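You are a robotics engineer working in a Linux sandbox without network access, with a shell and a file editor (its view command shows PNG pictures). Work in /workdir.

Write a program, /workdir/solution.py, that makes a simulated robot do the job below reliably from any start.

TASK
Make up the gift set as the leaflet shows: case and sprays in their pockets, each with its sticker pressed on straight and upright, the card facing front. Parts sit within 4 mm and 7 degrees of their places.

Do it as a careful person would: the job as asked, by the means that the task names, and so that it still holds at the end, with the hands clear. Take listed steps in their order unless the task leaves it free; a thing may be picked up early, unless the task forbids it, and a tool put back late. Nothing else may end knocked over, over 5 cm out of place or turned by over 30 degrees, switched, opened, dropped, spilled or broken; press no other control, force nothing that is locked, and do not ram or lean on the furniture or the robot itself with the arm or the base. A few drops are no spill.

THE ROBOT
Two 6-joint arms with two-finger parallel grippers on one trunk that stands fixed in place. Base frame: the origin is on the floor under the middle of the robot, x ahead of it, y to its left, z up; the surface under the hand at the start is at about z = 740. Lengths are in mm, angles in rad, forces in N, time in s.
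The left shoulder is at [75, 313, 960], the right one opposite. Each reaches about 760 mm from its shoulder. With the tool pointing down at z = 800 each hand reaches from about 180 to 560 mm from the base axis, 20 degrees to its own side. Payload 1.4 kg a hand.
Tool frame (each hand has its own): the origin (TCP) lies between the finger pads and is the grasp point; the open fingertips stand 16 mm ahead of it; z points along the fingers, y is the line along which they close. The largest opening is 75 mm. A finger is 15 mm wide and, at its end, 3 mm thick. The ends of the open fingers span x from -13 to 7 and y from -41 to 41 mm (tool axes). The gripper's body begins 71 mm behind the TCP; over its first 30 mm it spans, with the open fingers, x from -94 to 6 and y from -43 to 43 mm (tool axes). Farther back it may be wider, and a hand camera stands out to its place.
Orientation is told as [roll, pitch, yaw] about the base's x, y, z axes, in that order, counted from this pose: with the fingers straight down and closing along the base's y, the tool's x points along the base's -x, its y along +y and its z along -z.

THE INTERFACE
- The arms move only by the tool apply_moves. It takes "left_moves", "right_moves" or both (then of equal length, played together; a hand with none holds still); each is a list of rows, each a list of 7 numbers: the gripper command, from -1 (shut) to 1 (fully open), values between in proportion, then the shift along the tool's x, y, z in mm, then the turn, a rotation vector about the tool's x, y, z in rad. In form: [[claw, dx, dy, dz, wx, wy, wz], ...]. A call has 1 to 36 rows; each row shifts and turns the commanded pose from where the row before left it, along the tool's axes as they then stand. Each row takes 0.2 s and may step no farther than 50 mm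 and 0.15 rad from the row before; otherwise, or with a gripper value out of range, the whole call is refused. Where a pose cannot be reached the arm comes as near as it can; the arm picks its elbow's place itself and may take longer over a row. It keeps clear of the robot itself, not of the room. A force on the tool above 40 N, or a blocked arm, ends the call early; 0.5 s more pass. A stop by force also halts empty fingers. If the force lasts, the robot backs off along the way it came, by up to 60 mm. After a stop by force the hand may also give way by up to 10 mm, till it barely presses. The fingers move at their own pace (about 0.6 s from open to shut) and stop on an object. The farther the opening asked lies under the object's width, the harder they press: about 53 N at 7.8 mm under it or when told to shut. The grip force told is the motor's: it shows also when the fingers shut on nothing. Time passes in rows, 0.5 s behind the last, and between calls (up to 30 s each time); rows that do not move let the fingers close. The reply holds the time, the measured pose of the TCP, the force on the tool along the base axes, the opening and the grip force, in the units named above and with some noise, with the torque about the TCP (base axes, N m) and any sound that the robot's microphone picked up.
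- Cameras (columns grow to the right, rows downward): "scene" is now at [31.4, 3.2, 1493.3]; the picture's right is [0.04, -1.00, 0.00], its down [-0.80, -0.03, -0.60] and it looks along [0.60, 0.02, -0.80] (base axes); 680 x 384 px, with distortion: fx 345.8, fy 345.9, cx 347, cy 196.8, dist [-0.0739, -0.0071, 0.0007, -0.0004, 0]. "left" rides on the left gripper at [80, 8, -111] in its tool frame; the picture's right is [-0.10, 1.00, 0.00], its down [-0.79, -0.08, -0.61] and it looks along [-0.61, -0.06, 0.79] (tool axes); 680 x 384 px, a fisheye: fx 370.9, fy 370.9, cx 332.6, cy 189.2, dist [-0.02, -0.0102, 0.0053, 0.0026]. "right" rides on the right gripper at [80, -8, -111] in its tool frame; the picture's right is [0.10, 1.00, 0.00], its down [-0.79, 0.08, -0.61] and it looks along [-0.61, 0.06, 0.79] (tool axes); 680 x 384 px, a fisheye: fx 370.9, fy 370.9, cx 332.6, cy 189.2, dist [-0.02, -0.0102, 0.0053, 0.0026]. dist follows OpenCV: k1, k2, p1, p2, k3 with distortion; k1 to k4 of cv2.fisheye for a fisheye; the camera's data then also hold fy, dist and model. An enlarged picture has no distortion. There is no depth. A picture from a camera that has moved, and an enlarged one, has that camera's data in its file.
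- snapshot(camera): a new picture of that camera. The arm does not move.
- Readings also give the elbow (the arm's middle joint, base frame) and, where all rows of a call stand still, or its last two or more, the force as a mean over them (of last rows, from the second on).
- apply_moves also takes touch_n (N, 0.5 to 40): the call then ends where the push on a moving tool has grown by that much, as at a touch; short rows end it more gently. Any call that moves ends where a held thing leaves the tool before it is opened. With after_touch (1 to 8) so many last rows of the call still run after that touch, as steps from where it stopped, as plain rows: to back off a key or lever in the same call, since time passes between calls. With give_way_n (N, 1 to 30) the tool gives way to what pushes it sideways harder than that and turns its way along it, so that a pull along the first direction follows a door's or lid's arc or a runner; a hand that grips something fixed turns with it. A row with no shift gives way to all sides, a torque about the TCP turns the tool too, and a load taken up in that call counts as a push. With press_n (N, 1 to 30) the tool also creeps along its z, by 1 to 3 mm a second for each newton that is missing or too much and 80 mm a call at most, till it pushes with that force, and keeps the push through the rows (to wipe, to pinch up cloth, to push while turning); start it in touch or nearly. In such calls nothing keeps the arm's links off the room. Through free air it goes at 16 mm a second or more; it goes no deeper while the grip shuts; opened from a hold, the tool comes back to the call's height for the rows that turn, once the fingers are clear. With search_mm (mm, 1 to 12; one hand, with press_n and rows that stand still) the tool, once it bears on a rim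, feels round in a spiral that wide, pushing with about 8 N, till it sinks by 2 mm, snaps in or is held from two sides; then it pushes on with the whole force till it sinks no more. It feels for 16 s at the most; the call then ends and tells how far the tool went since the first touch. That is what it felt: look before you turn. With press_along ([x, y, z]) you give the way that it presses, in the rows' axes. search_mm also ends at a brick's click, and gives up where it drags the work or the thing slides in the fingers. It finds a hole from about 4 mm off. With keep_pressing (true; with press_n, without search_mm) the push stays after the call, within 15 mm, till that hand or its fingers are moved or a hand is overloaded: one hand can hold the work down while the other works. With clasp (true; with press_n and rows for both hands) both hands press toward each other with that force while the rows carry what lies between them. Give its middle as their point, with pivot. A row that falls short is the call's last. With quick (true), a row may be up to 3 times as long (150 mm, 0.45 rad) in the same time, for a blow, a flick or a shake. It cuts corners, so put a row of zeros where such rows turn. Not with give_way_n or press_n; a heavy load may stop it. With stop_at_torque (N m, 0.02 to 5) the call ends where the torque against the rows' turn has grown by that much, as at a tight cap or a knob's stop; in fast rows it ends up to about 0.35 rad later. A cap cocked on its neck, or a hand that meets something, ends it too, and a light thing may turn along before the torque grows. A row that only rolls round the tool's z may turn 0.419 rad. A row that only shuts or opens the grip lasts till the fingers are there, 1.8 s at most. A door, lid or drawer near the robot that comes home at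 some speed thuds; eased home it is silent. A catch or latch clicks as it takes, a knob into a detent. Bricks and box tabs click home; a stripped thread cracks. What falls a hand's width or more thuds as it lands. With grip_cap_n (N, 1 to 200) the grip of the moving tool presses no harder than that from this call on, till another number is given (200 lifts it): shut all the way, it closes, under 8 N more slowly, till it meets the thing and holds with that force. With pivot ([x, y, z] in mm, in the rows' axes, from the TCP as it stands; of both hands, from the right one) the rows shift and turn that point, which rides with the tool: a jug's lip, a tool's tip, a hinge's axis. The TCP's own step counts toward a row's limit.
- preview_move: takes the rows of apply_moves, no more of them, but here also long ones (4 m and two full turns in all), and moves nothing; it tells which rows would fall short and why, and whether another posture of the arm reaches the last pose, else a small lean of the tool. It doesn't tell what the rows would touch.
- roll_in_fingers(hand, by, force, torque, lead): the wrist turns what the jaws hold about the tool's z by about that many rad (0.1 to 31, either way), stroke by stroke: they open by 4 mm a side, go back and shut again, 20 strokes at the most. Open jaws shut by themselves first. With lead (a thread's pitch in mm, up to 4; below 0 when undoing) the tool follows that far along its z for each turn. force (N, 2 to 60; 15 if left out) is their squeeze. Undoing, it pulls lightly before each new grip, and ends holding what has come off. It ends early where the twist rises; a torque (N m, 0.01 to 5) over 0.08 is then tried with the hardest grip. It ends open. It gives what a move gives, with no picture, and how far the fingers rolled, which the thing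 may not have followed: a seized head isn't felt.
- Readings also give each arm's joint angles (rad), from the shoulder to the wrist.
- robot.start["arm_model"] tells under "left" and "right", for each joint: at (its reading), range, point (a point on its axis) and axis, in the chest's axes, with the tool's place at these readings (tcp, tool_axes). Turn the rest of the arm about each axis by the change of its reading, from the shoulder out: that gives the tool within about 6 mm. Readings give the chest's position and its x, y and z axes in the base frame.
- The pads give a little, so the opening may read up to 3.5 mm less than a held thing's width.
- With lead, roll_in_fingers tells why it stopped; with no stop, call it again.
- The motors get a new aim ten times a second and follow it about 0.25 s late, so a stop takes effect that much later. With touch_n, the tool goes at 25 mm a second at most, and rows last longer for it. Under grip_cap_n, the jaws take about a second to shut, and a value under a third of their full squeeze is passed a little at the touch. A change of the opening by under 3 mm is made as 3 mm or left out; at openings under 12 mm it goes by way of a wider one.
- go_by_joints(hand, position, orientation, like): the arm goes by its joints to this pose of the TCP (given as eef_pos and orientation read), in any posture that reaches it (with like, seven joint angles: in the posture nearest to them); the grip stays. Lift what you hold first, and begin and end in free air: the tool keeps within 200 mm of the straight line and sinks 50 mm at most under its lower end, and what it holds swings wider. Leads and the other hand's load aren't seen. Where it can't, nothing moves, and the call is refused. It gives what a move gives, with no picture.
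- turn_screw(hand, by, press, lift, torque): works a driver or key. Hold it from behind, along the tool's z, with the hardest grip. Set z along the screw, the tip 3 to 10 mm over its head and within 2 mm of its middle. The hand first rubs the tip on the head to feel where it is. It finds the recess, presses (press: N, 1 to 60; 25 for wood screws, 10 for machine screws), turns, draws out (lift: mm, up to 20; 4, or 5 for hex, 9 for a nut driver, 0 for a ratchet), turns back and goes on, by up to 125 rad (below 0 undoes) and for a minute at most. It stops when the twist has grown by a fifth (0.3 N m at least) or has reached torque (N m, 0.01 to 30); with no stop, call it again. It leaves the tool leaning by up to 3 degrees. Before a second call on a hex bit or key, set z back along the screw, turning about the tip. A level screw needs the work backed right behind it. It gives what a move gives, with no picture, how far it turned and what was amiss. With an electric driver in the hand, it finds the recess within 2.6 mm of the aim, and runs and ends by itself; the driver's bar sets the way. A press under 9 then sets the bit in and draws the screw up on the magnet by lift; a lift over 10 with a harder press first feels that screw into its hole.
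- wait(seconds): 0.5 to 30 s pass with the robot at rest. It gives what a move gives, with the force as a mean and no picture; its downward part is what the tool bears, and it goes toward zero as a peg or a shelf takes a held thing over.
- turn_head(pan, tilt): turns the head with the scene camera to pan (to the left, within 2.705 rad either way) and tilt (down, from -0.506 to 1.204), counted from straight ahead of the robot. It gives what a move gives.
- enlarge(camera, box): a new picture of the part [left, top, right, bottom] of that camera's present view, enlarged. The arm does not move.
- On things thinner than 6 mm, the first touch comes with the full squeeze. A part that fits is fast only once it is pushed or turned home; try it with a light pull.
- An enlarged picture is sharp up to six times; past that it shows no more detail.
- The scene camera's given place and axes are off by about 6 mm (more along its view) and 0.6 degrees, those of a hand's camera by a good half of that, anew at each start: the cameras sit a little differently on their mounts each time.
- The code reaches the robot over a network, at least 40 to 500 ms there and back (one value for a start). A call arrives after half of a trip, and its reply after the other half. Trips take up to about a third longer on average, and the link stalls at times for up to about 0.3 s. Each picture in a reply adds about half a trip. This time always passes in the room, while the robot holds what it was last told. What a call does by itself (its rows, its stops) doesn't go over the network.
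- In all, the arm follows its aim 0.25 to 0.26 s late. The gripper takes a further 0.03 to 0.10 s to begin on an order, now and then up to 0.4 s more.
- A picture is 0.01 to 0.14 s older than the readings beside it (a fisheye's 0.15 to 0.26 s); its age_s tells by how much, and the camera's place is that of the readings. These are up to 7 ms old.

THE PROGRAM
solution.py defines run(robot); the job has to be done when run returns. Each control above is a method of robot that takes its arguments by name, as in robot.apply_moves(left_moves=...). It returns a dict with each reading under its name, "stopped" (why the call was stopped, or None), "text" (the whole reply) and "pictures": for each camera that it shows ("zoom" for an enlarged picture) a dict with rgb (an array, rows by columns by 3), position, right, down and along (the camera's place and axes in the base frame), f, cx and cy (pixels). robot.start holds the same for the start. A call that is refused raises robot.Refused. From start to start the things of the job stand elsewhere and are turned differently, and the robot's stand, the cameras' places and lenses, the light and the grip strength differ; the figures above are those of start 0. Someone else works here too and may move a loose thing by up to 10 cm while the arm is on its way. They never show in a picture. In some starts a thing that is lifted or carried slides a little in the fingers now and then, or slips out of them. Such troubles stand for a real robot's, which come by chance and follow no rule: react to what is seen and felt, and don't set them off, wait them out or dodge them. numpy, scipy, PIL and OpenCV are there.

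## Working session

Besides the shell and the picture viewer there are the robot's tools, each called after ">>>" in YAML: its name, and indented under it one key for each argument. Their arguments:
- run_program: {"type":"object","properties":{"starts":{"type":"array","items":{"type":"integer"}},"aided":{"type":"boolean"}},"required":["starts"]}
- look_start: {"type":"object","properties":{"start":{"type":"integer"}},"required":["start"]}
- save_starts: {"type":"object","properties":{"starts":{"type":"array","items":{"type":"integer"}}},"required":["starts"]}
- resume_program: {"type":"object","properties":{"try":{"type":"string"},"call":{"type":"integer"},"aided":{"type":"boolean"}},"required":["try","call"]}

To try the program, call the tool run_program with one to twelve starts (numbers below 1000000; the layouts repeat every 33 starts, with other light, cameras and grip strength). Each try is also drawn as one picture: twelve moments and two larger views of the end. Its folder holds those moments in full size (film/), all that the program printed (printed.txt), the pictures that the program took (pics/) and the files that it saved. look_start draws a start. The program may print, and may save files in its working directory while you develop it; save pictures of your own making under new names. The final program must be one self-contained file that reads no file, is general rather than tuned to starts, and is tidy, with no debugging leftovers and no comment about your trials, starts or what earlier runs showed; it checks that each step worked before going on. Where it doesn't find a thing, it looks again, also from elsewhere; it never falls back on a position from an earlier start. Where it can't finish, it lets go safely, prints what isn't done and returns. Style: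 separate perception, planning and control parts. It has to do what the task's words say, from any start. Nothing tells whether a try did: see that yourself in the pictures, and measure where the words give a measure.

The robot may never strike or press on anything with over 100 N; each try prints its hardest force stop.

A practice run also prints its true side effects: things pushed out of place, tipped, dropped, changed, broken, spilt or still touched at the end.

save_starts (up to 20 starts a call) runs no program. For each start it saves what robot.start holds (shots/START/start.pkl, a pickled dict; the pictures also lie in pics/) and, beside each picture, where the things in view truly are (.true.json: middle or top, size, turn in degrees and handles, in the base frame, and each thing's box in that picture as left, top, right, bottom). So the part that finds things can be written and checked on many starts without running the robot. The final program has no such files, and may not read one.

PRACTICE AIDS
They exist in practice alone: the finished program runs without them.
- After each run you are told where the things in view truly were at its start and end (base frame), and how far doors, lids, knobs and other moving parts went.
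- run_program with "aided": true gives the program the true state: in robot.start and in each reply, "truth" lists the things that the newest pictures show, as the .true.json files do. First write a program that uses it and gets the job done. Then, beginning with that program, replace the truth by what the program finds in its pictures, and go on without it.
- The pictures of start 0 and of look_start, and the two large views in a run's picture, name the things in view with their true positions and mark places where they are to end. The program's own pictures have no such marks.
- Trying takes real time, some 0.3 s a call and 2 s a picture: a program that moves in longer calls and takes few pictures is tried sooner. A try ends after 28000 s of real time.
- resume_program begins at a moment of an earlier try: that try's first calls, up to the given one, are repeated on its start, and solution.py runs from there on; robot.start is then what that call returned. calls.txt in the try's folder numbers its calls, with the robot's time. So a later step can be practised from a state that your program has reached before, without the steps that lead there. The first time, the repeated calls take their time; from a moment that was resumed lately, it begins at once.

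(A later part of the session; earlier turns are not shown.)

```bash
cd /workdir && cat src/45_scene.py
```

```text
# ---------------------------------------------------------------------------
# Perception: finding the things
# ---------------------------------------------------------------------------

WORK_LOW, WORK_HIGH = np.array([240.0, -560.0]), np.array([710.0, 620.0])
WORK_AREA = cuboid((330, -480, MAT_Z), (690, 520, MAT_Z))
MAP_STEP = 2.0


def best_match(view, feature, z, inner, outer, yaws):
    """Seen from above at height z: where a feature stands out most in a rectangle against
    a frame around it. Returns that pose and by how much it stands out."""
    grid = lattice(*(np.arange(low, high, MAP_STEP) for low, high in zip(WORK_LOW, WORK_HIGH)), [z])[:, :, 0]
    pixels = view.project(grid)
    seen = view.shows(pixels)
    values = feature(view.colours(pixels))
    values = np.where(seen, values, np.median(values[seen]) if seen.any() else 0).astype(np.float32)
    span = np.arange(-int(norm(outer) / 2 / MAP_STEP), int(norm(outer) / 2 / MAP_STEP) + 1) * MAP_STEP
    offsets = lattice(span, span, [0])[:, :, 0, :2]
    best = (np.eye(4), -np.inf)
    for yaw in rad(yaws):
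        local = 2 * np.abs(offsets @ rotation(Z * yaw)[:2, :2])
        inside = np.all(local <= inner, -1)
        frame = np.all(local <= outer, -1) & np.any(local > (np.array(inner) + outer) / 2, -1)
        scores = cv2.filter2D(values, -1, (inside / inside.sum() - frame / frame.sum()).astype(np.float32))
        place = np.unravel_index(np.argmax(scores), scores.shape)
        if scores[place] > best[1]:
            best = (flat_pose(grid[place], yaw), float(scores[place]))
    return best


class Scene:
    """Where the things are, as last seen."""

    def __init__(self, head):
        self.head = head
        self.box = None
        self.card = None
        self.places = {}

    def pocket(self, part):
        """The pose of a part that sits in its pocket."""
        return self.box @ make_pose([POCKET_X, part.pocket, part.size[2] / 2 - part.depth])

    def slot(self):
        """The pose of the card in its slot."""
        return self.box @ make_pose([SLOT_X, 0, -SLOT_DEPTH])

    def is_seated(self, part):
        """Whether a part was in its pocket, the right way round, when it was last seen."""
        if part.name not in self.places:
            return False
        twist = difference(self.places[part.name], self.pocket(part))
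        return bool(np.all(np.abs(twist) < [3.0, 2.5, 3.0, rad(7), rad(3), rad(3)]))

    def covers(self, middle, size, point, margin=0.0):
        """Whether a rectangle, given in the box's frame, lies under a point."""
        return bool(np.all(np.abs(transform(inverse(self.box), point)[:2] - middle) < np.array(size) / 2 + margin))

    def ground(self, point):
        """The height of what lies under a point."""
        if self.covers((0, 0), BOX_SIZE, point):
            return BOX_Z
        return MAT_Z if self.covers(MAT_MIDDLE, MAT_SIZE, point) else TABLE_Z

    def box_outline(self):
        return transform(self.box, BOX_PIECES[0].corners)

    def outline(self, part, pose=None):
        """The corners of the block around a part, where it lies or at another pose."""
        return transform(self.places[part.name] if pose is None else pose, cuboid(*part_blocks(part)[0]))

    def find_box(self):
        """Finds the box with the head's camera, and sets that camera right by it."""
        wide = self.head.look(WORK_AREA, 0)
        guess, contrast = best_match(wide, lambda colours: np.log(colours[..., 2] + 10), BOX_Z,
                                     (150, 228), (210, 290), np.arange(-40, 41, 5))
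        view = self.head.look(transform(guess, BOX_PIECES[0].corners), 25)
        self.hide_card(view)
        fit = fit_outline([view], BOX_PIECES, guess, freedom_of((8, 8, 8), (0.7, 0.7, 3)))
        if contrast < 0.25 or not trusted(fit, 0.7):
            return False
        seated = [part for part in PARTS if self.is_seated(part)]
        before, self.box = self.box, flat_pose([*fit.pose[:2, 3], BOX_Z], yaw_of(fit.pose))
        for part in seated:
            self.places[part.name] = self.box @ inverse(before) @ self.places[part.name]
        view.pose = self.head.pose = self.box @ inverse(fit.pose) @ self.head.pose
        self.head.balance(view, self.box)
        return True

    def align_head(self):
        """Sets the head's camera right by the box, which is taken to be where it was."""
        view = self.head.look(self.box_outline(), 25)
        self.hide_card(view)
        for part in PARTS:
            if part.name in self.places:
                view.hide(self.outline(part))
        fit = fit_outline([view], BOX_PIECES, self.box, freedom_of((2, 2, 0.3), (0.05, 0.05, 0.7)))
        if trusted(fit, 0.7):
            self.head.pose = self.box @ inverse(fit.pose) @ self.head.pose
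        return trusted(fit, 0.7)

    def sight_box(self, camera, view, *in_the_way):
        """Sets a hand's calibration right by the box in one of its pictures."""
        hidden = list(view.hidden)
        for body in [*in_the_way, *(self.outline(part) for part in PARTS if part.name in self.places)]:
            view.hide(body)
        found = camera.fit_landmark(view, BOX_PIECES, self.box)
        if found:
            camera.balance(view, self.box)
        view.hidden = hidden
        return found

    def hide_card(self, view):
        if self.card is not None:
            view.hide(transform(self.card, cuboid((-10, -CARD_WIDTH / 2, 0), (10, CARD_WIDTH / 2, CARD_HEIGHT))))

    def over_box(self, pose):
        return self.covers((0, 0), BOX_SIZE, pose[:3, 3], 25)

    def hide_nearer(self, view, point):
        """Marks the parts that lie between the camera and a point as being in the way."""
        for part in PARTS:
            if part.name in self.places:
                if norm(self.places[part.name][:2, 3] - view.eye[:2]) < norm(point[:2] - view.eye[:2]) - 25:
                    view.hide(self.outline(part))

    def fit_part(self, part, views, pose, shift=5.0, turn=5.0):
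        """Fits a lying part. On the box it may lie at any height and askew."""
        if self.over_box(pose):
            return fit_outline(views, part.pieces, pose, freedom_of((shift, shift, 4), (2, 4, turn)), floor=BOX_Z + 1)
        return fit_outline(views, part.pieces, pose, freedom_of((shift, shift, 2), (1, 1.5, turn)))

    def confirm_seated(self, part):
        """Looks with the head's camera whether a part sits in its pocket, and where exactly."""
        pocket = self.pocket(part)
        view = self.head.look(self.outline(part, pocket), 20)
        fit = fit_outline([view], part.pieces, pocket, freedom_of((2, 1.5, 0.3), (0.5, 0.3, 1.5)), floor=BOX_Z + 1)
        return self.accept(part, fit) and self.is_seated(part)

    def refit_seated(self, part, view):
        """Follows a part as it shifts in its pocket."""
        freedom = freedom_of((1, 1.5, 0), (0, 0, 1))
        self.accept(part, fit_outline([view], part.pieces, self.places[part.name], freedom, floor=BOX_Z + 1))

    def orient_case(self, view):
        """Tells the case's ends apart in a view of its right side. The dark seam under its lid is
        broken by the latch in the middle of that side, and by two hinges on the other."""
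        def seam(places):
            wall = lattice(places, [-CASE.size[1] / 2], np.arange(-1, 9, 0.25))[:, 0]
            shades = brightness(view.colours(view.project(transform(self.places[CASE.name], wall))))
            return np.median((np.minimum(shades[:, :-12], shades[:, 12:]) - shades[:, 6:-6]).max(1))

        if seam([-4, -2, 0, 2, 4]) > 0.12 + 1.5 * seam([-32, -28, -24, 24, 28, 32]):
            self.places[CASE.name] = self.places[CASE.name] @ flat_pose([0, 0, 0], np.pi)

    def orient_spray(self, part, view):
        """Tells whether a spray has rolled over: then a view of its right side lacks the wire of its key ring."""
        angles = rad(np.arange(160, 381, 10))
        circles = np.multiply.outer(RING_RADIUS + np.array([-2.5, 0, 2.5]), np.column_stack(
            [np.cos(angles), np.sin(angles), np.zeros(len(angles))]))

        def wire_share(middle):
            inner, wire, outer = np.log(view.colours(view.project(transform(place, middle + circles))) + 10)
            return np.mean(ramp(np.sum((wire - inner) * (wire - outer), 1), 0.01, 0.05))

        place, steps = self.places[part.name], np.arange(-3.75, 4, 0.75)
        if max(map(wire_share, RING_MIDDLE + lattice(steps, steps, [0]).reshape(-1, 3))) < 0.45:
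            self.places[part.name] = place @ rolled(-90)

    def guess_part(self, part, view):
        """Poses to try for a part, from its colour in a picture."""
        lift, z = part.size[2] / 2, MAT_Z
        for _ in range(2):
            if part is CASE:
                pose, contrast = best_match(view, yellow, z + lift, (108, 52), (140, 84), np.arange(-90, 90, 10))
            else:
                pose, contrast = best_match(view, part.colour, z + lift, (16, 16), (56, 56), [0])
            z = self.ground(pose[:3, 3])
        if contrast < 0.3:
            return []
        if part is CASE:
            return [pose]
        return [flat_pose(pose[:3, 3], yaw) @ make_pose([-23, 0, 0]) for yaw in rad(np.arange(0, 360, 24))]

    def search_part(self, part, camera, area=WORK_AREA):
        """Searches an area for a part. Returns whether it was found."""
        self.places.pop(part.name, None)
        wide = camera.look(area, 0)
        guesses = self.guess_part(part, wide)
        if not guesses:
            return False
        view = camera.look(np.vstack([self.outline(part, guess) for guess in guesses]), 15)
        fit = max((self.fit_part(part, [view], guess, 5.0, 10.0) for guess in guesses), key=attrgetter("support"))
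        return self.accept(part, self.fit_part(part, [view], self.levelled(part, fit.pose), 3.0, 3.0))

    def levelled(self, part, pose):
        """The pose of a part that lies flat at this place, unless it is on the box."""
        if self.over_box(pose):
            return pose
        middle = transform(pose, [part.balance, 0, 0])
        return flat_pose([*pose[:2, 3], self.ground(middle) + part.size[2] / 2], yaw_of(pose))

    def accept(self, thing, fit):
        """Notes a thing's fitted pose if it can be trusted. Returns whether it can."""
        if trusted(fit):
            self.places[thing.name] = fit.pose
        return trusted(fit)

    def search_sticker(self, sticker, camera, area=WORK_AREA):
        """Searches an area for a sticker on the peel block. Returns whether it was found."""
        inner = np.array(sticker.size) - 4
        guess, contrast = best_match(camera.look(area, 0), sticker.colour, LINER_Z, inner, inner + 24, [-15, 0, 15])
        if contrast < 0.2:
            return False
        view = camera.look(transform(guess, sticker.pieces[0].corners), 25)
        fit = fit_outline([view], sticker.pieces, guess, freedom_of((4, 4, 0.3), (0.2, 0.2, 8)), 1.0)
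        return self.accept(sticker, fit)

    def sticker_place(self, sticker):
        """The pose of a sticker that is on its part."""
        part = self.places[sticker.part.name]
        return upright(part) @ make_pose([sticker.middle, 0, sticker.part.size[2] / 2])

    def fit_laid_sticker(self, sticker, views):
        """By how much a sticker on its part is off its place, or None if it is not seen there."""
        place = self.sticker_place(sticker)
        for spread in (1.0, 3.0):
            freedom = freedom_of((3 * spread, 3 * spread, 0.5), (0.5, 1, 4 * spread))
            fit = fit_outline(views, sticker.pieces, place, freedom, 1.0)
            if trusted(fit, 0.5):
                return difference(fit.pose, place) * [1, 1, 0, 0, 0, 1]
        return None

    def fit_standing_card(self, view, pose, freedom):
        view.hide(transform(upright(pose), cuboid((-14, -95, -4), (14, 95, 20))))
        return fit_outline([view], CARD_PIECES, pose, freedom)

    def search_card(self, camera, area=WORK_AREA):
        """Searches an area for the card in its stand. Returns whether it was found."""
        wide = camera.look(area + [0, 0, 50], 0)
        for part in PARTS:
            if part.name in self.places:
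                wide.hide(self.outline(part))
        border_z = BAR_FLOOR_Z + CARD_HEIGHT - 6
        guess, contrast = best_match(wide, yellow, border_z, (8, 150), (36, 190), np.arange(-20, 21, 4))
        if contrast < 0.2:
            return False
        guess[2, 3] = BAR_FLOOR_Z
        view = camera.look(transform(guess, CARD_PIECES[0].corners), 20)
        fit = self.fit_standing_card(view, guess, freedom_of((6, 6, 0.3), (0.2, 3, 2)))
        if trusted(fit):
            self.card = fit.pose
        return trusted(fit)

    def refit_card(self, view, pose):
        """The standing card's pose as a hand's camera sees it. A fit that leans it quite otherwise has
        caught only its upper edge."""
        fit = self.fit_standing_card(view, pose, freedom_of((4, 4, 3), (1, 1.5, 1.5)))
        return fit.pose if trusted(fit) and abs(difference(fit.pose, pose)[4]) < rad(3) else pose

    def card_foot(self, view):
        """How far behind the slot of its stand the card bears on the bar: where its yellow border begins,
        or at the bar's back edge if its top is bare. 0 if the card's border is down in the slot."""
        steps = np.arange(-8, 26, 0.25)
        top = lattice(steps, np.arange(-55, 56, 5), [BAR_TOP_Z - BAR_FLOOR_Z])[:, :, 0]
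        colours = view.colours(view.project(transform(upright(self.card), top)))
        border = yellow(colours) > 0.5
        shown = border.sum(0) >= 12
        if shown.mean() > 0.6:
            return min(float(np.median(steps[border.argmax(0)][shown])), BAR_BACK)
        wood, behind = np.median(coolness(colours[steps < -4])), coolness(colours[np.abs(steps - 6) < 2])
        return BAR_BACK if np.mean(np.abs(behind - wood) < 0.13) > 0.8 else 0.0

    def card_lean(self, views):
        """By how many degrees the card leans away from the robot in its slot, or None if it is not seen in there."""
        fit = fit_outline(views, CARD_PIECES, self.slot(), freedom_of((1, 1, 4), (1.5, 3, 0.5)), floor=BOX_Z + 1)
        off = difference(fit.pose, self.slot())
        if trusted(fit, 0.7) and off[2] < 3.5 and np.all(np.abs(off) < [4, 4, 6, *rad([3, 7, 3])]):
            return float(np.degrees(off[4]))
        return None
```

```bash
cd /workdir && cat src/60_plan.py src/68_arm.py
```

```text
# ---------------------------------------------------------------------------
# Planning: keeping clear of things
# ---------------------------------------------------------------------------

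def hand_pose(position, yaw=0.0, pitch=0.0):
    """The tool pointing down, then pitched forward and turned (degrees)."""
    return make_pose(position, rotation(Z * rad(yaw)) @ rotation(-Y * rad(pitch)) @ TOOL_DOWN)


def rest_pose(arm):
    return hand_pose([250, 430 * arm.sign, 900])


def within_reach(arm, pose):
    """The pose, shifted towards the arm's own side as far as it takes to bring it into easy reach."""
    poses = (shifted(pose, Y * arm.sign * aside) for aside in range(0, 201, 20))
    return next((pose for pose in poses if strain(arm, [pose]) < 0.5), pose)


def sighting_poses(scene, arm):
    """Poses from which a hand's camera sees the box from different sides."""
    for x, y, z, yaw, pitch in [(-100, 55, 128, -20, 5), (-60, 35, 98, 0, 25), (-90, 0, 130, 25, 15),
                                (-80, 60, 140, -50, 20)]:
        yield within_reach(arm, scene.box @ hand_pose([x, y * arm.sign, z], yaw * arm.sign, pitch))


def watching_pose(scene, arm, aside):
    """A pose from which a hand's camera sees the box from its own side, clear of work so far to that side."""
    position = [-45, (215 + max(aside, 0)) * arm.sign, 130]
    square, oblique = (scene.box @ hand_pose(position, -yaw * arm.sign, 45) for yaw in (85, 70))
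    return square if strain(arm, [square]) < 1.2 else oblique


def fill(bodies):
    """Points all over some convex bodies."""
    points = []
    for corners in bodies:
        for first, second in combinations(corners, 2):
            points.append(np.linspace(first, second, 2 + int(norm(second - first) / 7)))
    points = np.vstack(bodies + points)
    return points[np.unique((points / [6, 3, 6]).round(), axis=0, return_index=True)[1]]


@lru_cache(maxsize=None)
def hand_points(gap):
    return fill(hand_bodies(gap))


def part_points(part):
    return fill([cuboid(*corners) for corners in part_blocks(part)])


class Obstacles:
    """The things of a scene as blocks, but for one that is being handled."""

    def __init__(self, scene, but=None):
        self.blocks = []
        self.add(np.eye(4), (0, -900, 0), (1000, 900, TABLE_Z))
        self.add(np.eye(4), (WORK_HIGH[0], -900, 0), (1000, 900, 1100))
        middle, half = np.array(MAT_MIDDLE), np.array(MAT_SIZE) / 2
        self.add(scene.box, (*(middle - half), -50), (*(middle + half), MAT_Z - BOX_Z))
        half = np.array(BOX_SIZE) / 2
        self.add(scene.box, (*-half, -50), (*half, 0))
        for corner in half * [[1, 1], [1, -1], [-1, 1], [-1, -1]]:
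            self.add(scene.box, (*(corner - 20), -50), (*(corner + 20), -7))
        for part in PARTS:
            if part is not but and part.name in scene.places:
                for low, high in part_blocks(part):
                    self.add(scene.places[part.name], low, high)
        for sticker in STICKERS:
            if sticker is not but and sticker.name in scene.places:
                near = -sticker.size[0] / 2
                self.add(scene.places[sticker.name], (near, -40, -70), (near + 90, 40, 0))
        if scene.card is not None and but != "card":
            self.add(scene.card, (-6, -CARD_WIDTH / 2, 0), (6, CARD_WIDTH / 2, CARD_HEIGHT))
            self.add(scene.card, (-14, -92, 0), (14, 92, BAR_TOP_Z - BAR_FLOOR_Z))

    def with_hand(self, pose, gap):
        """The same obstacles, with a hand at this pose among them."""
        for body in hand_bodies(gap):
            self.add(pose, body.min(0), body.max(0))
        return self

    def add(self, pose, low, high):
        self.blocks.append((inverse(pose @ make_pose(np.add(low, high) / 2)), np.subtract(high, low) / 2))

    def clearance(self, points, poses):
        """The least distance from the blocks that some points have at any of the poses."""
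        least = np.inf
        for pose in poses:
            for frame, half in self.blocks:
                beyond = np.abs(transform(frame @ pose, points)) - half
                least = min(least, (norm(np.maximum(beyond, 0), axis=1) + np.minimum(beyond.max(1), 0)).min())
        return least


def strain(arm, poses, least_leeway=0.05):
    """A cost for being stretched or near a joint's stop at the worst of some poses."""
    worst = 0.0
    for pose in poses:
        joints = arm.calibration.reach(pose)
        if joints is None or arm.chain.leeway(joints) < least_leeway:
            return np.inf
        worst = max(worst, 3 * ramp(joints[2], 1.0, 0.4) ** 2 + 2 * ramp(arm.chain.leeway(joints), 0.2, 0.05))
    return worst


def plan_route(arm, goal, obstacles, load=np.empty((0, 3))):
    """Poses through which the arm can swing to a goal, with its hand and load clear of things."""
    points = np.vstack([hand_points(5 * round(arm.gap / 5)), load])
    begin = arm.pose
    room = min(14.0, obstacles.clearance(points, [begin, goal]) - 2)
    routes = [[]]
    for rise in (20, 45, 80, 130):
        for back in (0, -rise):
            above = [shifted(pose, [back, 0, rise]) for pose in (begin, goal)]
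            routes += [above[:1], above[1:], above]
    routes += [[*route, rest_pose(arm)] for route in ([], [shifted(begin, [0, 0, 45])])]
    for route in routes:
        stops = [arm.joints] + [arm.calibration.reach(pose) for pose in route + [goal]]
        if all(joints is not None for joints in stops):
            way = (np.linspace(first, second, 2 + int(np.abs(second - first).max() / 0.05))
                   for first, second in zip(stops, stops[1:]))
            poses = (arm.calibration.pose(joints) for leg in way for joints in leg)
            if all(obstacles.clearance(points, [pose]) >= room for pose in poses):
                return route + [goal]
    raise Trouble(f"the {arm.side} hand has no clear way")


# ---------------------------------------------------------------------------
# Planning: how to grip a part, and where to take it
# ---------------------------------------------------------------------------

Transfer = namedtuple("Transfer", "cost arm grasp opening goal")
Transfer.__doc__ = """A way to move a part: what it costs to pick it up, the arm, the tool's pose in the part's frame,
the fingers' opening, and the pose to put the part in."""

HOVER = make_pose([20, 0, -85])
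CLOSE_BY = make_pose([10, 0, -45])
ON_EDGE = shifted(rolled(-30), Z * 7)


def grasps(part):
    """Ways to grip a part by its sides with the fingertips above its pocket, each with a cost."""
    for flip in (0, np.pi):
        for pitch in (-20, -10, 0, 10, 15, 20, 25, 30, 35, 40, 45):
            axes = rotation(-Y * rad(pitch)) @ rotation(Z * flip) @ TOOL_DOWN
            lowest = (np.vstack(finger_sections(0, 1)) @ axes.T)[:, 2].min()
            height = part.depth + 3.5 - part.size[2] / 2 - lowest
            yield make_pose([part.balance - 10 * axes[0, 2], 0, height], axes), abs(pitch - 10) / 25


def squared(held):
    """A part's pose in the tool's frame as the flat pads allow it: midway between them, and parallel to them."""
    normal = held[:3, np.argmax(np.abs(held[1, :3]))]
    turn = rotation(np.cross(normal, Y) * np.sign(normal[1]))
    return make_pose(held[:3, 3] * [1, 0, 1], turn @ held[:3, :3])


class TransferPlanner:
    """Plans how a part gets from where it lies into its pocket."""

    def __init__(self, scene, part):
        self.scene, self.part = scene, part
        self.obstacles = Obstacles(scene, part)
        self.place, self.pocket = scene.places[part.name], scene.pocket(part)
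        self.has_rolled = self.place[2, 2] < 0.5
        self.narrow, self.wide = part.size[1] + 12, min(part.size[1] + 22, FULL_OPENING)

    def plan(self, arms):
        """The best way to take the part to its pocket, or else to a place from which it can be gripped for that."""
        placer, fitting = self.choose_hand(arms)
        picks = self.picks(placer)
        transfer = (self.direct(picks) or self.indirect(picks, placer, fitting)
                    or self.indirect(self.picks(placer.partner), placer, fitting))
        if transfer is None:
            raise Trouble(f"the {self.part.name} lies where it cannot be gripped")
        return transfer

    def tool_cost(self, arm, tool, opening):
        """What it costs to come to a tool pose with the fingers open, or to leave it."""
        way = [tool, tool @ CLOSE_BY, tool @ HOVER]
        room = self.obstacles.clearance(hand_points(opening), way)
        if room < 0.5:
            return np.inf
        return strain(arm, [tool, way[2], shifted(tool, [0, 0, 45])]) + 2 * ramp(room, 6, 0.5)

    def choose_hand(self, arms):
        """The first arm that reaches the pocket well, and the grasps in which it does."""
        for arm in arms:
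            fitting = [grasp for grasp, _ in grasps(self.part)
                       if self.tool_cost(arm, self.pocket @ grasp, self.narrow) < 2.5]
            if fitting:
                return arm, fitting
        raise Trouble(f"no hand reaches the pocket of the {self.part.name}")

    def picks(self, arm):
        """The ways for an arm to pick the part up, cheapest first."""
        picks = []
        for grasp, cost in grasps(self.part):
            grasp = rolled(90) @ grasp if self.has_rolled else grasp
            picking, opening = min((self.tool_cost(arm, self.place @ grasp, opening) + extra, opening)
                                   for opening, extra in [(self.wide, 0.0), (self.narrow, 0.7)])
            if np.isfinite(picking):
                picks.append(Transfer(cost + picking, arm, grasp, opening, self.pocket))
        return sorted(picks, key=attrgetter("cost"))

    def direct(self, picks):
        """The best of the picks that also serve to put the part into its pocket."""
        costs = [pick.cost + self.tool_cost(pick.arm, self.pocket @ pick.grasp, self.narrow) for pick in picks]
        return picks[np.argmin(costs)] if np.isfinite(costs).any() and not self.has_rolled else None

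    def indirect(self, picks, placer, fitting):
        """A transfer to a place at which the placing arm can take one of the fitting grasps.
        A spray that has rolled over is set down there on an edge, from which it tips onto its next side."""
        for place in self.resting_places() if picks else []:
            if any(self.tool_cost(placer, place @ grasp, self.narrow) < 0.6 for grasp in fitting[::2]):
                goal = place @ ON_EDGE if self.has_rolled else place
                for pick in picks[:6]:
                    if self.tool_cost(pick.arm, goal @ pick.grasp, self.narrow) < 2 + self.has_rolled:
                        return pick._replace(goal=goal)
        return None

    def resting_places(self):
        """Free places to put the part down on, nearest first, and least turned from its pocket first."""
        scene, here = self.scene, self.place[:3, 3]
        offsets = [*product((-10, -35, -60), range(200, 341, 35)), *product([-180], range(-80, 341, 35))]
        spots = [here] + [transform(scene.box, [x, y, 0]) for x, y in offsets]
        spots.sort(key=lambda spot: norm(spot[:2] - here[:2]) + 100 * (scene.ground(spot) != MAT_Z))
        points, corners = part_points(self.part), cuboid(*part_blocks(self.part)[0]) * 0.8
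        for yaw, spot in product(rad([0, 30, -30, 60, -60, 75, -75, 90, -90]), spots):
            pose = flat_pose([*spot[:2], scene.ground(spot) + self.part.size[2] / 2], yaw_of(scene.box) + yaw)
            level = {scene.ground(corner) for corner in transform(pose, corners)} in ({MAT_Z}, {TABLE_Z})
            if level and self.obstacles.clearance(points[points[:, 2] > 0], [pose]) > 6:
                yield pose
# ---------------------------------------------------------------------------
# Control: moving an arm
# ---------------------------------------------------------------------------

class Arm:
    """Moves one arm to true poses, allowing for the friction in its joints."""

    # For each joint: how far its aim has to lead it (rad), how far it hangs off its aim (rad), and N m per rad.
    FRICTION = np.array([6.0, 15.5, 10.0, 9.0, 9.0, 8.0]) * 1e-3
    DROOP = np.array([0.0, -1.5, -1.5, 0.0, 0.0, 0.0]) * 1e-3
    STIFFNESS = np.array([85.0, 85.0, 85.0, 10.0, 10.0, 10.0])

    def __init__(self, robot, side):
        self.robot, self.side = robot, side
        self.sign = 1 if side == "left" else -1
        self.chain = Chain(robot.start["arm_model"][side], np.array(robot.start["chest position"]))
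        self.calibration = Calibration(self.chain)
        self.partner = self.read_pose = self.joints = self.gap = None
        self.note(robot.start)
        self.command, self.claw = self.read_pose, 1.0

    @property
    def pose(self):
        return self.calibration.pose(self.joints)

    def note(self, reply):
        """Takes the readings out of a reply."""
        axes = Rotation.from_euler("xyz", reply[self.side + "_orientation"]).as_matrix() @ TOOL_DOWN
        angles = np.array(reply[self.side + "_joint angles"])[Chain.USED]
        self.note_pose(make_pose(reply[self.side + "_eef_pos"], axes), angles)
        self.gap = reply[self.side + "_finger_gap"]

    def note_pose(self, pose, near=None):
        """Takes in a reading of the tool's pose, which is finer than those of the joints."""
        joints = self.chain.follow(pose, self.joints if near is None else near, 4)[0]
        if self.joints is not None:
            self.calibration.moved(joints - self.joints)
        self.read_pose, self.joints = pose, joints

    def go_by_joints(self, joints):
        """Goes to these joint angles by the robot's own means, after which its command is known exactly."""
        pose = self.chain.pose(joints)
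        position = pose[:3, 3].round(1)
        angles = Rotation.from_matrix(pose[:3, :3] @ TOOL_DOWN).as_euler("xyz").round(3)
        try:
            self.note(self.robot.go_by_joints(hand=self.side, position=position.tolist(), orientation=angles.tolist(),
                                              like=np.insert(joints, 2, 0).round(3).tolist()))
        except self.robot.Refused:
            return
        self.command = make_pose(position, Rotation.from_euler("xyz", angles).as_matrix() @ TOOL_DOWN)

    def take_hold(self):
        """Sets the command anew, to where the arm is."""
        self.go_by_joints(self.joints)

    def rows_to(self, pose):
        """Rows that take the command to a pose, rounded as the robot rounds them."""
        begin, rows = self.command, []
        twist = difference(pose, begin)
        count = 1 + int(max(norm(twist[:3]) / 45, norm(twist[3:]) / 0.14))
        for done in range(1, count + 1):
            step = inverse(self.command) @ displaced(begin, twist * done / count)
            shift, turn = step[:3, 3].round(1), rotation_vector(step[:3, :3]).round(3)
            rows.append([self.claw, *shift.tolist(), *turn.tolist()])
            self.command = self.command @ make_pose(shift, rotation(turn))
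        return rows

    def send(self, commands, **options):
        """Plays commanded poses, one a row. A stop makes the robot drop the commands of both arms."""
        rows = [row for pose in commands for row in self.rows_to(pose)]
        for first in range(0, len(rows), 36):
            reply = self.robot.apply_moves(**{self.side + "_moves": rows[first:first + 36]}, **options)
            self.note(reply)
            if reply["stopped"] or "out of reach" in reply["text"]:
                self.partner.note(reply)
                for arm in (self, self.partner):
                    arm.command = arm.read_pose
                    arm.take_hold()
                raise Trouble(f"the {self.side} arm was stopped: {reply['stopped'] or 'it cannot go there'}")

    def play(self, path, extra=0.0):
        """Follows joint angles, each joint's aim leading it by what its friction takes. If the hand ends far off
        without pushing, the robot may have cut its command short, so that is set anew."""
        way, commands = np.zeros(6), []
        for before, joints, more in zip([self.joints, *path], path, np.broadcast_to(extra, np.shape(path))):
            way = np.clip(way + (joints - before) / 0.002, -1, 1)
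            aim = joints + way * self.FRICTION + self.DROOP + more
            commands.append(self.chain.pose(np.clip(aim, self.chain.low, self.chain.high)))
        self.send(commands)
        if not np.any(extra) and norm(difference(self.read_pose, self.chain.pose(path[-1]))[3:]) > rad(2.2):
            self.take_hold()

    def paces(self, start, goal, speed):
        """The shares of the way to a goal, row by row, with a gentle start and end; speed in mm a row."""
        twist = difference(self.chain.pose(goal), self.chain.pose(start))
        length = max(norm(twist[:3]), 120 * norm(twist[3:]), 100 * np.abs(goal - start).max())
        count = 1 + int(1.2 * length / speed)
        shares = np.arange(1, count + 1) / count
        return 0.5 * shares + 0.25 * (1 - np.cos(np.pi * shares))

    def swing(self, pose, speed=25.0):
        """Goes to a pose by the joints, through free air."""
        goal = self.calibration.joints_for(pose, self.joints)
        self.play([self.joints + (goal - self.joints) * share for share in self.paces(self.joints, goal, speed)])

    def straight_path(self, stops, speed):
        """Joint angles, row by row, along straight lines through some poses."""
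        path = [self.joints]
        for stop in stops:
            start, begin = path[-1], self.chain.pose(path[-1])
            goal = self.calibration.joints_for(stop, start)
            twist = difference(self.chain.pose(goal), begin)
            path += [self.chain.follow(displaced(begin, twist * share), start + (goal - start) * share, 6)[0]
                     for share in self.paces(start, goal, speed)]
        return path[1:]

    def move(self, pose, speed=12.0, extra=0.0, by_way_of=()):
        """Goes to a pose in straight lines. Returns by how much each joint fell short."""
        path = self.straight_path([*by_way_of, pose], speed)
        self.play(path, extra)
        return path[-1] - self.joints

    def lead_for(self, force, joints, point):
        """How far the aim of each joint has to lead it for the hand to exert a force at a point."""
        return self.chain.jacobian(joints, point)[:3].T @ force / 1000 / self.STIFFNESS

    def push(self, pose, force, by_way_of=()):
        """Goes to a pose at which the fingertips touch something, and exerts a force (N) on it."""
        path = self.straight_path([*by_way_of, pose], 6.0)
        lead = self.lead_for(force, path[-1], transform(self.chain.pose(path[-1]), Z * TIP))
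        shares = [0.0] * len(path) + [0.1, 0.25, 0.5, 0.75, 1.0, 1.0]
        self.play(path + path[-1:] * 6, np.outer(shares, lead))

    def miss(self, pose, tolerance, degrees=1.0):
        """The distance from a pose as a share of the tolerance (mm along x, y, z, and an angle)."""
        twist = difference(pose, self.pose)
        return max(norm(twist[:3] / tolerance), norm(twist[3:]) / rad(degrees), abs(twist[5]) / rad(0.6 * degrees))

    def settle(self, pose, tolerance, tries=8):
        """Corrects the pose till it is within the tolerance, or the tries are used up."""
        extra = np.zeros(6)
        for _ in range(tries):
            if self.miss(pose, tolerance) <= 1:
                break
            extra = np.clip(extra + 0.3 * self.move(pose, 5.0, extra), -0.015, 0.015)

    def grip(self, opening, force=200.0):
        """Sets the fingers' opening in mm, and the most they may press."""
        self.claw = float(np.clip(2 * opening / FULL_OPENING - 1, -1, 1))
        self.send([self.command] * 3, grip_cap_n=force)
```

```bash
cd /workdir && for d in runs/09[0-9]_* runs/10[0-7]_*; do n=${d##*start}; if [ -f $d/log.txt ]; then grep -E '^\[[0-9]+ [0-9]+s\]    approach .*goal' $d/log.txt | awk -v d=$d -v l=$((n%33)) '{print d, "L" l, $0}' | grep -E 'goal \[3' | cut -c1-200; fi; done; cat mont.py; ls runs/107_start20823 | head -20; ls runs/107_start20823/pics | wc -l
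```

```text
runs/091_start9966 L0 [80 106s]    approach [ 3.4  0.  18.2] rpy[180.  20.   0.] goal [331.5 199.7 751. ] rpy[ 0.   0.  74.8]
runs/095_start127 L28 [80 120s]    approach [ 1.7  0.  18.1] rpy[180.  10.  -0.] goal [312.6 387.3 751. ] rpy[  0.    0.  -59.8]
runs/095_start127 L28 [164 262s]    approach [-11.6   0.   15.1] rpy[180. -20. 180.] goal [312.3 457.3 757. ] rpy[0.  0.  0.2]
runs/095_start28 L28 [79 98s]    approach [ 1.7  0.  18.1] rpy[180.  10.  -0.] goal [318.2 381.7 751. ] rpy[  0.    0.  -59.9]
runs/095_start28 L28 [192 256s]    approach [-11.6   0.   15.1] rpy[180. -20. 180.] goal [318.1 451.7 757. ] rpy[0.  0.  0.1]
runs/095_start61 L28 [81 112s]    approach [ 1.7  0.  18.1] rpy[180.  10.  -0.] goal [323.8 374.6 751. ] rpy[  0.    0.  -59.6]
runs/095_start61 L28 [170 247s]    approach [-11.6   0.   15.1] rpy[180. -20. 180.] goal [323.4 444.6 757. ] rpy[0.  0.  0.4]
runs/095_start94 L28 [83 98s]    approach [ 1.7  0.  18.1] rpy[180.  10.  -0.] goal [324.5 382.8 751. ] rpy[  0.    0.  -59.9]
runs/095_start94 L28 [169 215s]    approach [-11.6   0.   15.1] rpy[180. -20. 180.] goal [324.4 452.8 757. ] rpy[0.  0.  0.1]
runs/105_start20485 L25 [128 212s]    approach [-13.3   0.   15.1] rpy[180.  10.  -0.] goal [315.4 140.6 757. ] rpy[ 0.   0.  30.6]
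runs/105_start20488 L28 [91 114s]    approach [ 1.7  0.  18.1] rpy[180.  10.  -0.] goal [324.7  94.1 751. ] rpy[ 0.   0.  30.1]
runs/105_start20488 L28 [188 245s]    approach [-11.6   0.   15.1] rpy[180. -20. 180.] goal [324.2 444.1 757. ] rpy[0.  0.  0.1]
runs/106_start20485 L25 [122 206s]    approach [-13.3   0.   15.1] rpy[180.  10.  -0.] goal [315.4 140.7 757. ] rpy[ 0.   0.  30.6]
runs/107_start20823 L0 [81 121s]    approach [ 3.4  0.  18.2] rpy[180.  20.   0.] goal [320.6   0.6 751. ] rpy[ 0.   0.  30.3]
runs/107_start20823 L0 [130 212s]    approach [-13.3  15.1   0. ] rpy[ 90.   0. -10.] goal [320.6   0.6 764. ] rpy[30.   0.  30.3]
runs/107_start20823 L0 [170 299s]    approach [-15.    0.   14.5] rpy[180.   0.  -0.] goal [319.8 140.6 757. ] rpy[ 0.   0.  30.3]
runs/107_start20851 L28 [81 91s]    approach [ 1.7  0.  18.1] rpy[180.  10.  -0.] goal [324.9  93.6 751. ] rpy[ 0.   0.  29.3]
runs/107_start20851 L28 [265 340s]    approach [-11.6  15.1   0. ] rpy[-90.   0. 160.] goal [327.4 303.6 764. ] rpy[30.   0.  29.3]
runs/107_start20851 L28 [295 385s]    approach [-16.7  15.1   0. ] rpy[ -90.    0. -170.] goal [339.2 277.5 764. ] rpy[30.   0.  -0.7]
import sys,cv2,numpy as np
def mont(files,out,cols=2,scale=1.0,label=True):
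    ims=[]
    for f in files:
        im=cv2.imread(f) if isinstance(f,str) else f.copy()
        if scale!=1: im=cv2.resize(im,None,fx=scale,fy=scale,interpolation=cv2.INTER_AREA if scale<1 else cv2.INTER_CUBIC)
        if label and isinstance(f,str): cv2.putText(im,'/'.join(f.split('/')[-3:]).replace('/pics',''),(3,12),cv2.FONT_HERSHEY_SIMPLEX,0.42,(0,0,255),1)
        ims.append(im)
    h=max(i.shape[0] for i in ims);w=max(i.shape[1] for i in ims)
    rows=(len(ims)+cols-1)//cols
    M=np.zeros((rows*h,cols*w,3),np.uint8)
    for k,i in enumerate(ims):
        M[k//cols*h:k//cols*h+i.shape[0],k%cols*w:k%cols*w+i.shape[1]]=i
    cv2.imwrite(out,M)
if __name__=='__main__':
    mont(sys.argv[4:],sys.argv[1],int(sys.argv[2]),float(sys.argv[3]))
calls.txt
cp_blue.pkl
cp_pink.pkl
f001.pkl
f002.pkl
f003.pkl
f004.pkl
f005.pkl
f006.pkl
f007.pkl
f008.pkl
f009.pkl
f010.pkl
f011.pkl
f012.pkl
f013.pkl
f014.pkl
f015.pkl
f016.pkl
f017.pkl
476
```

```bash
cd /workdir && cat dev.py | head -120; cat src/40_cameras.py
```

```text
# ---- dev hooks (not part of the final program)
import pickle,os,time,sys
np.set_printoptions(precision=2,suppress=True,linewidth=200)
class Dev: n=0;calls=0;t=0;robot=None;tag=''
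def log(*a):
    with open('log.txt','a') as f: print('[%d %.0fs]'%(Dev.calls,Dev.t),*a,file=f)
def fmt(T): return '%s rpy%s'%(T[:3,3].round(1),np.degrees(Rotation.from_matrix(T[:3,:3]).as_euler('xyz')).round(1))
def tw(e): return '%s %sdeg'%(e[:3].round(1),np.degrees(e[3:]).round(1))
class Spy:
    def __init__(s,r): s._r=r;s.start=r.start;s.Refused=r.Refused;Dev.robot=s;s.truth={}
    def __getattr__(s,k):
        def f(**kw):
            Dev.calls+=1;r=getattr(s._r,k)(**kw);Dev.t=r.get('time_s',Dev.t);s.last=r
            for t in r.get('truth') or []: s.truth[t['name']]=t
            if r.get('stopped'): log('STOPPED',k,r['stopped'])
            extra=[l for l in r['text'].split('\n') if not l.startswith(('left_','right_','chest','head pan','time_s')) and 'joints allow' not in l and 'times; it has' not in l and l!='taken']
            if extra: log('TEXT',extra)
            return r
        return f
_vi=View.__init__
def _view_init(s,p,pose,gains=None):
    _vi(s,p,pose,gains);Dev.n+=1;s.n=Dev.n
    cv2.imwrite('v%03d.png'%Dev.n,np.asarray(p['rgb'])[...,::-1])
    
    pickle.dump(dict(f=p['f'],cx=p['cx'],cy=p['cy'],pose=pose,gains=gains,truth=dict(Dev.robot.truth)),open('v%03d.pkl'%Dev.n,'wb'))
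View.__init__=_view_init
_fo=fit_outline
def fit_outline(views,pieces,pose,freedom,spacing=2.0,floor=-np.inf):
    F=_fo(views,pieces,pose,freedom,spacing,floor);Dev.k=getattr(Dev,'k',0)+1
    if sys._getframe(2).f_code.co_name=='<genexpr>': Dev.k-=1;return F
    log(' fit',Dev.k,sys._getframe(1).f_code.co_name,'v',[v.n for v in views],'sup %.2f seen %.2f'%(F.support,F.seen),'d',tw(difference(F.pose,pose)),'->',fmt(F.pose))
    pickle.dump(dict(views=[(v.n,v.pose,v.hidden) for v in views],pieces=[(p.corners,getattr(p.test,'__name__',''),p.solid) for p in pieces],pose=pose,freedom=freedom,spacing=spacing,floor=floor,fit=tuple(F)),open('f%03d.pkl'%Dev.k,'wb'))
    return F
class _P(pickle.Pickler):
    def persistent_id(s,o):
        for i,t in enumerate(PARTS+STICKERS):
            if o is t: return 'T:%d'%i
        return 'robot' if isinstance(o,Spy) else ('G:'+o.__name__ if (isinstance(o,type) or callable(o)) and getattr(o,'__name__',None) in globals() and globals()[o.__name__] is o and getattr(o,'__module__','')==__name__ else None)
class _U(pickle.Unpickler):
    def persistent_load(s,i): return Dev.robot if i=='robot' else (PARTS+STICKERS)[int(i[2:])] if i[0]=='T' else globals()[i[2:]]
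def checkpoint(name,obj):
    _P(open('cp_%s.pkl'%name,'wb')).dump((Dev.calls,obj));log('CHECKPOINT',name,'call',Dev.calls)
def restore(run,name):
    Dev.calls,obj=_U(open('/workdir/runs/%s/cp_%s.pkl'%(run,name),'rb')).load();return obj
_move=Arm.move
def _move2(s,pose,speed=12.0,extra=0.0,by_way_of=()):
    p0=s.pose;r=_move(s,pose,speed,extra,by_way_of);by=sys._getframe(1).f_code.co_name
    with open('moves.txt','a') as f: print(Dev.calls,s.side[0],by,'to',pose[:3,3].round(1),'len %.1f'%norm(pose[:3,3]-p0[:3,3]),'err',tw(difference(s.pose,pose)),'F',s.force,'gap',s.gap,file=f)
    return r
Arm.move=_move2

_ti=Trouble.__init__
def _t_init(s,*a): _ti(s,*a);sys._getframe(1).f_code.co_name!='do' and log('TROUBLE',*a)
Trouble.__init__=_t_init
def tpose(name):
    t=[v for k,v in Dev.robot.truth.items() if name in k]
    if not t: return np.eye(4),0
    t=t[0];return flat_pose(t['centre'],rad(t['yaw']+90))@make_pose([0,7.5*('spray' in t['name']),0]),t['tilt']
def vs(W,name,pose):
    """believed pose against truth, both in the box frame"""
    if not Dev.robot.truth: return ''
    B=tpose('gift box')[0] if any('gift box' in k for k in Dev.robot.truth) else make_pose([500,265+tpose('navy')[0][1,3],760])
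    T,tilt=tpose(name);T=inverse(shifted(B,[0,0,12]))@T;P=inverse(W.scene.box)@pose
    return 'TRUE %s yaw %.0f tilt %s | believed %s'%(T[:3,3].round(1),np.degrees(yaw_of(T)),tilt,fmt(P))
def trace(cls,name,after=None):
    f=getattr(cls,name)
    def g(s,*a,**k):
        log('>',cls.__name__,name);r=f(s,*a,**k)
        if after: log('  ',name,after(s,r))
        return r
    setattr(cls,name,g)
_key=lambda s:s.part.name.split()[0]+(' mask' if s.part is CASE else ' pocket')
trace(PartStep,'refit',lambda s,r:vs(s,_key(s),s.place))
trace(PartStep,'look_at_load',lambda s,r:vs(s,_key(s),s.arm.pose@s.held)+' held '+fmt(s.held))
trace(PartStep,'approach',lambda s,r:fmt(r.grasp)+' goal '+fmt(r.goal))
for n in('put','let_go','recover'): trace(PartStep,n)
def vsk(s,pose): return vs(s,s.sticker.name,pose)+' part '+vs(s,s.sticker.part.name.split()[0]+(' mask' if s.sticker.part is CASE else ' pocket'),s.scene.places[s.sticker.part.name]).split('|')[0]
trace(StickerStep,'fit',lambda s,r:vsk(s,r)+' goal '+fmt(inverse(s.scene.box)@s.goal))
_fls=Scene.fit_laid_sticker
def _fls2(s,st,views):
    r=_fls(s,st,views);T,tilt=tpose(st.name);P=tpose(st.part.name.split()[0]+(' mask' if st.part is CASE else ' pocket'))[0]
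    log('   LAID',st.name,'off',r is not None and tw(r),'TRUE off',(inverse(P)@T)[:3,3].round(1)-[st.middle,0,st.part.size[2]/2],'yaw %.0f tilt'%np.degrees(yaw_of(inverse(P)@T)),tilt);return r
Scene.fit_laid_sticker=_fls2
for n in('plan','peel','bring','line_up','release','press'): trace(StickerStep,n)
_play=Arm.play
def _play2(s,path,extra=0.0):
    j0=s.joints;_play(s,path,extra);e=difference(s.read_pose,s.chain.pose(path[-1]))
    if norm(e[:3])>20 or norm(e[3:])>.06:
        log('SHORT',s.side,tw(e),'from',j0,'to',path[-1],'got',s.joints,'rows',len(path))
Arm.play=_play2
_send=Arm.send
def _send2(s,commands,**o):
    _send(s,commands,**o);r=Dev.robot.last
    with open('stiff.pkl','ab') as f: pickle.dump((s.side,s.command,s.joints,r[s.side+'_ft_force'],r[s.side+'_ft_torque'],sys._getframe(3).f_code.co_name),f)
Arm.send=_send2

def tcard(s):
    t=[v for k,v in Dev.robot.truth.items() if 'card' in k]
    return 'CARD true %s yaw %s tilt %s'%(t[0]['centre'],t[0]['yaw']+90,t[0]['tilt']) if t else ''
def bcard(s,P): 
    off=s.scene.box[:3,3]-[500,round((s.scene.box[1,3]-8)/50)*50+5,772]
    return ' bel %s %s'%((transform(P,Z*61)-off).round(1),fmt(P).split('rpy')[1])
trace(CardStep,'look_at_load',lambda s,r:tcard(s)+bcard(s,s.arm.pose@s.held)+' slant %d el %.2f'%(s.slant,s.arm.joints[2])+' tip in card '+str(transform(inverse(s.held),Z*TIP).round(1)))
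for n in('approach','draw_out','reach_down','take_up','change_grip','insert','lift','let_go'): trace(CardStep,n)
_cr=Scene.card_foot
def _cr2(s,v): r=_cr(s,v);log('RAISED',r,tcard(s));return r
Scene.card_foot=_cr2
_pc=plan_tilt
def plan_tilt(a,c,r):
    p=_pc(a,c,r);log('PLAN tilt',p);return p
_dab=StickerStep.dab
def _dab2(s,arm,tool,point):
    r=_dab(s,arm,tool,point)
    with open('dabs.txt','a') as f: print(Dev.calls,s.sticker.name[:4],arm.side[0],r,tw(difference(arm.pose,shifted(tool,point))),'F',arm.force,'j',arm.joints,file=f)
    return r
StickerStep.dab=_dab2
_note=Arm.note
def _note2(s,r): _note(s,r);s.force=np.array(r[s.side+'_ft_force'])
Arm.note=_note2
trace(CardStep,'lean',lambda s,r:'%.1f %s box %s gap %s x %.1f el %.2f'%(r,tcard(s),tpose('gift box')[0][0,3],s.arm.gap,(inverse(s.scene.slot())@s.arm.pose)[0,3],s.arm.joints[2]))
# ---------------------------------------------------------------------------
# Perception: the cameras
# ---------------------------------------------------------------------------

def picture_pose(picture):
    axes = np.column_stack([picture["right"], picture["down"], picture["along"]])
    return make_pose(picture["position"], Rotation.from_matrix(axes).as_matrix())


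class Lens:
    """Tells which part of a camera's picture to enlarge."""

    def __init__(self, picture):
        self.size = np.array(np.shape(picture["rgb"])[1::-1])
        self.focal = np.array([picture["f"], picture.get("fy", picture["f"])])
        self.centre = np.array([picture["cx"], picture["cy"]])
        self.bend = picture.get("dist", [0, 0])[:2]
        self.fisheye = picture.get("model") == "fisheye"

    def pixels(self, slopes):
        """Where rays with these slopes meet the distorted picture."""
        slope = norm(slopes, axis=-1, keepdims=True) + 1e-9
        radius = np.arctan(slope) if self.fisheye else np.minimum(slope, 1.4)
        radius = radius * (1 + self.bend[0] * radius ** 2 + self.bend[1] * radius ** 4)
        return slopes / slope * radius * self.focal + self.centre

    def window(self, camera, points, margin):
        """A box whose enlargement shows the points with a margin (mm) around them."""
        local = transform(inverse(camera), points)
        depth = np.maximum(local[:, 2:], 30.0)
        low = np.clip(((local[:, :2] - margin) / depth).min(0), -1.15, 1.0)
        high = np.clip(((local[:, :2] + margin) / depth).max(0), low + 0.12, 1.15)
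        if self.fisheye:
            middle, half = (low + high) / 2, (high - low).max() / 2
            middle[1] = np.clip(middle[1], -0.45, 0.45)
            half = np.array([half, min(half, 0.52 - abs(middle[1]))])
            low, high = middle - half, middle + half
        low, high = self.pixels(np.array([low, high]))
        low = np.clip(low, 0, self.size - 20)
        return [int(value) for value in (*low, *np.clip(high, low + 12, self.size))]


class Camera:
    """What all cameras share: a colour balance, taken from the white top of the box."""

    WHITE_SPOTS = np.array([[x, y, 0] for x in range(-64, 56, 4) for y in (-107, -47, 47, 107)], float)
    gains = None

    def balance(self, view, box):
        pixels = view.project(transform(box, self.WHITE_SPOTS))
        if self.gains is None and view.shows(pixels).sum() > 20:
            white = np.median(view.colours(pixels[view.shows(pixels)]), 0)
            self.gains = white.mean() / white


class HandCamera(Camera):
    """The camera on a hand. Its pictures are placed by the hand's calibrated pose."""

    def __init__(self, robot, arm):
        self.robot, self.arm = robot, arm
        picture = robot.start["pictures"][arm.side]
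        self.lens = Lens(picture)
        self.given_mount = self.mount = inverse(arm.read_pose) @ picture_pose(picture)

    @property
    def pose(self):
        return self.arm.pose @ self.mount

    def look(self, points, margin=15.0):
        """A picture of these points, taken with the arm at rest."""
        for _ in range(3):
            before = self.arm.read_pose[:3, 3]
            box = self.lens.window(self.pose, points, margin)
            picture = self.robot.enlarge(camera=self.arm.side, box=box)["pictures"]["zoom"]
            self.arm.note_pose(picture_pose(picture) @ inverse(self.given_mount))
            if norm(self.arm.read_pose[:3, 3] - before) < 1.0:
                break
        view = View(picture, self.pose, self.gains)
        for body in gripper_bodies(self.arm.gap):
            view.hide(transform(self.arm.pose, body))
        return view

    def find_mount(self):
        """Finds how the camera sits on the hand, from the outline of the open fingers."""
        fingers = [finger_sections(self.arm.gap, side) for side in (-1, 1)]
        view = self.look(transform(self.arm.pose, np.vstack([finger[0] for finger in fingers])), 35.0)
        view.pose, view.hidden = self.mount, []
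        view.hide(cuboid((-90, -90, -35), (12, 90, -35)))
        pieces = [Piece(np.vstack(sections), darker_inside, True)
                  for finger in fingers for sections in (finger[:3], finger[2:4])]
        freedom = [np.concatenate([axis * 4.0, [0, 0, 0]]) for axis in (X, Y, Z)]
        freedom += [turn_about(axis * 0.004, view.eye, np.zeros(3)) for axis in (X, Y, Z)]
        fit = fit_outline([view], pieces, np.eye(4), freedom, 1.0)
        if fit.support > 0.5:
            self.mount = inverse(fit.pose) @ self.mount
        return fit.support > 0.5

    def fit_landmark(self, view, pieces, pose, floor=-np.inf):
        """Corrects the arm's calibration by a thing whose pose is known. Returns whether it could."""
        arm, origin = self.arm, pose[:3, 3]
        freedom = np.linalg.cholesky(arm.calibration.doubt(arm.joints, origin)).T * 1.3
        fit = fit_outline([view], pieces, pose, freedom, floor=floor)
        if fit.support < 0.6 or fit.seen < 0.2:
            return False
        arm.calibration.correct(arm.joints, origin, -difference(fit.pose, pose), fit.covariance)
        view.pose = self.pose
        return True


class HeadCamera(Camera):
    """The camera on the head."""

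    def __init__(self, robot):
        self.robot = robot
        self.lens = Lens(robot.start["pictures"]["scene"])
        self.pose = picture_pose(robot.start["pictures"]["scene"])

    def turn(self, pan, tilt):
        self.robot.turn_head(pan=pan, tilt=tilt)
        self.robot.wait(seconds=0.5)
        self.pose = picture_pose(self.robot.snapshot(camera="scene")["pictures"]["scene"])

    def look(self, points, margin=15.0):
        """A picture of these points."""
        reply = self.robot.enlarge(camera="scene", box=self.lens.window(self.pose, points, margin))
        return View(reply["pictures"]["zoom"], self.pose, self.gains)
```

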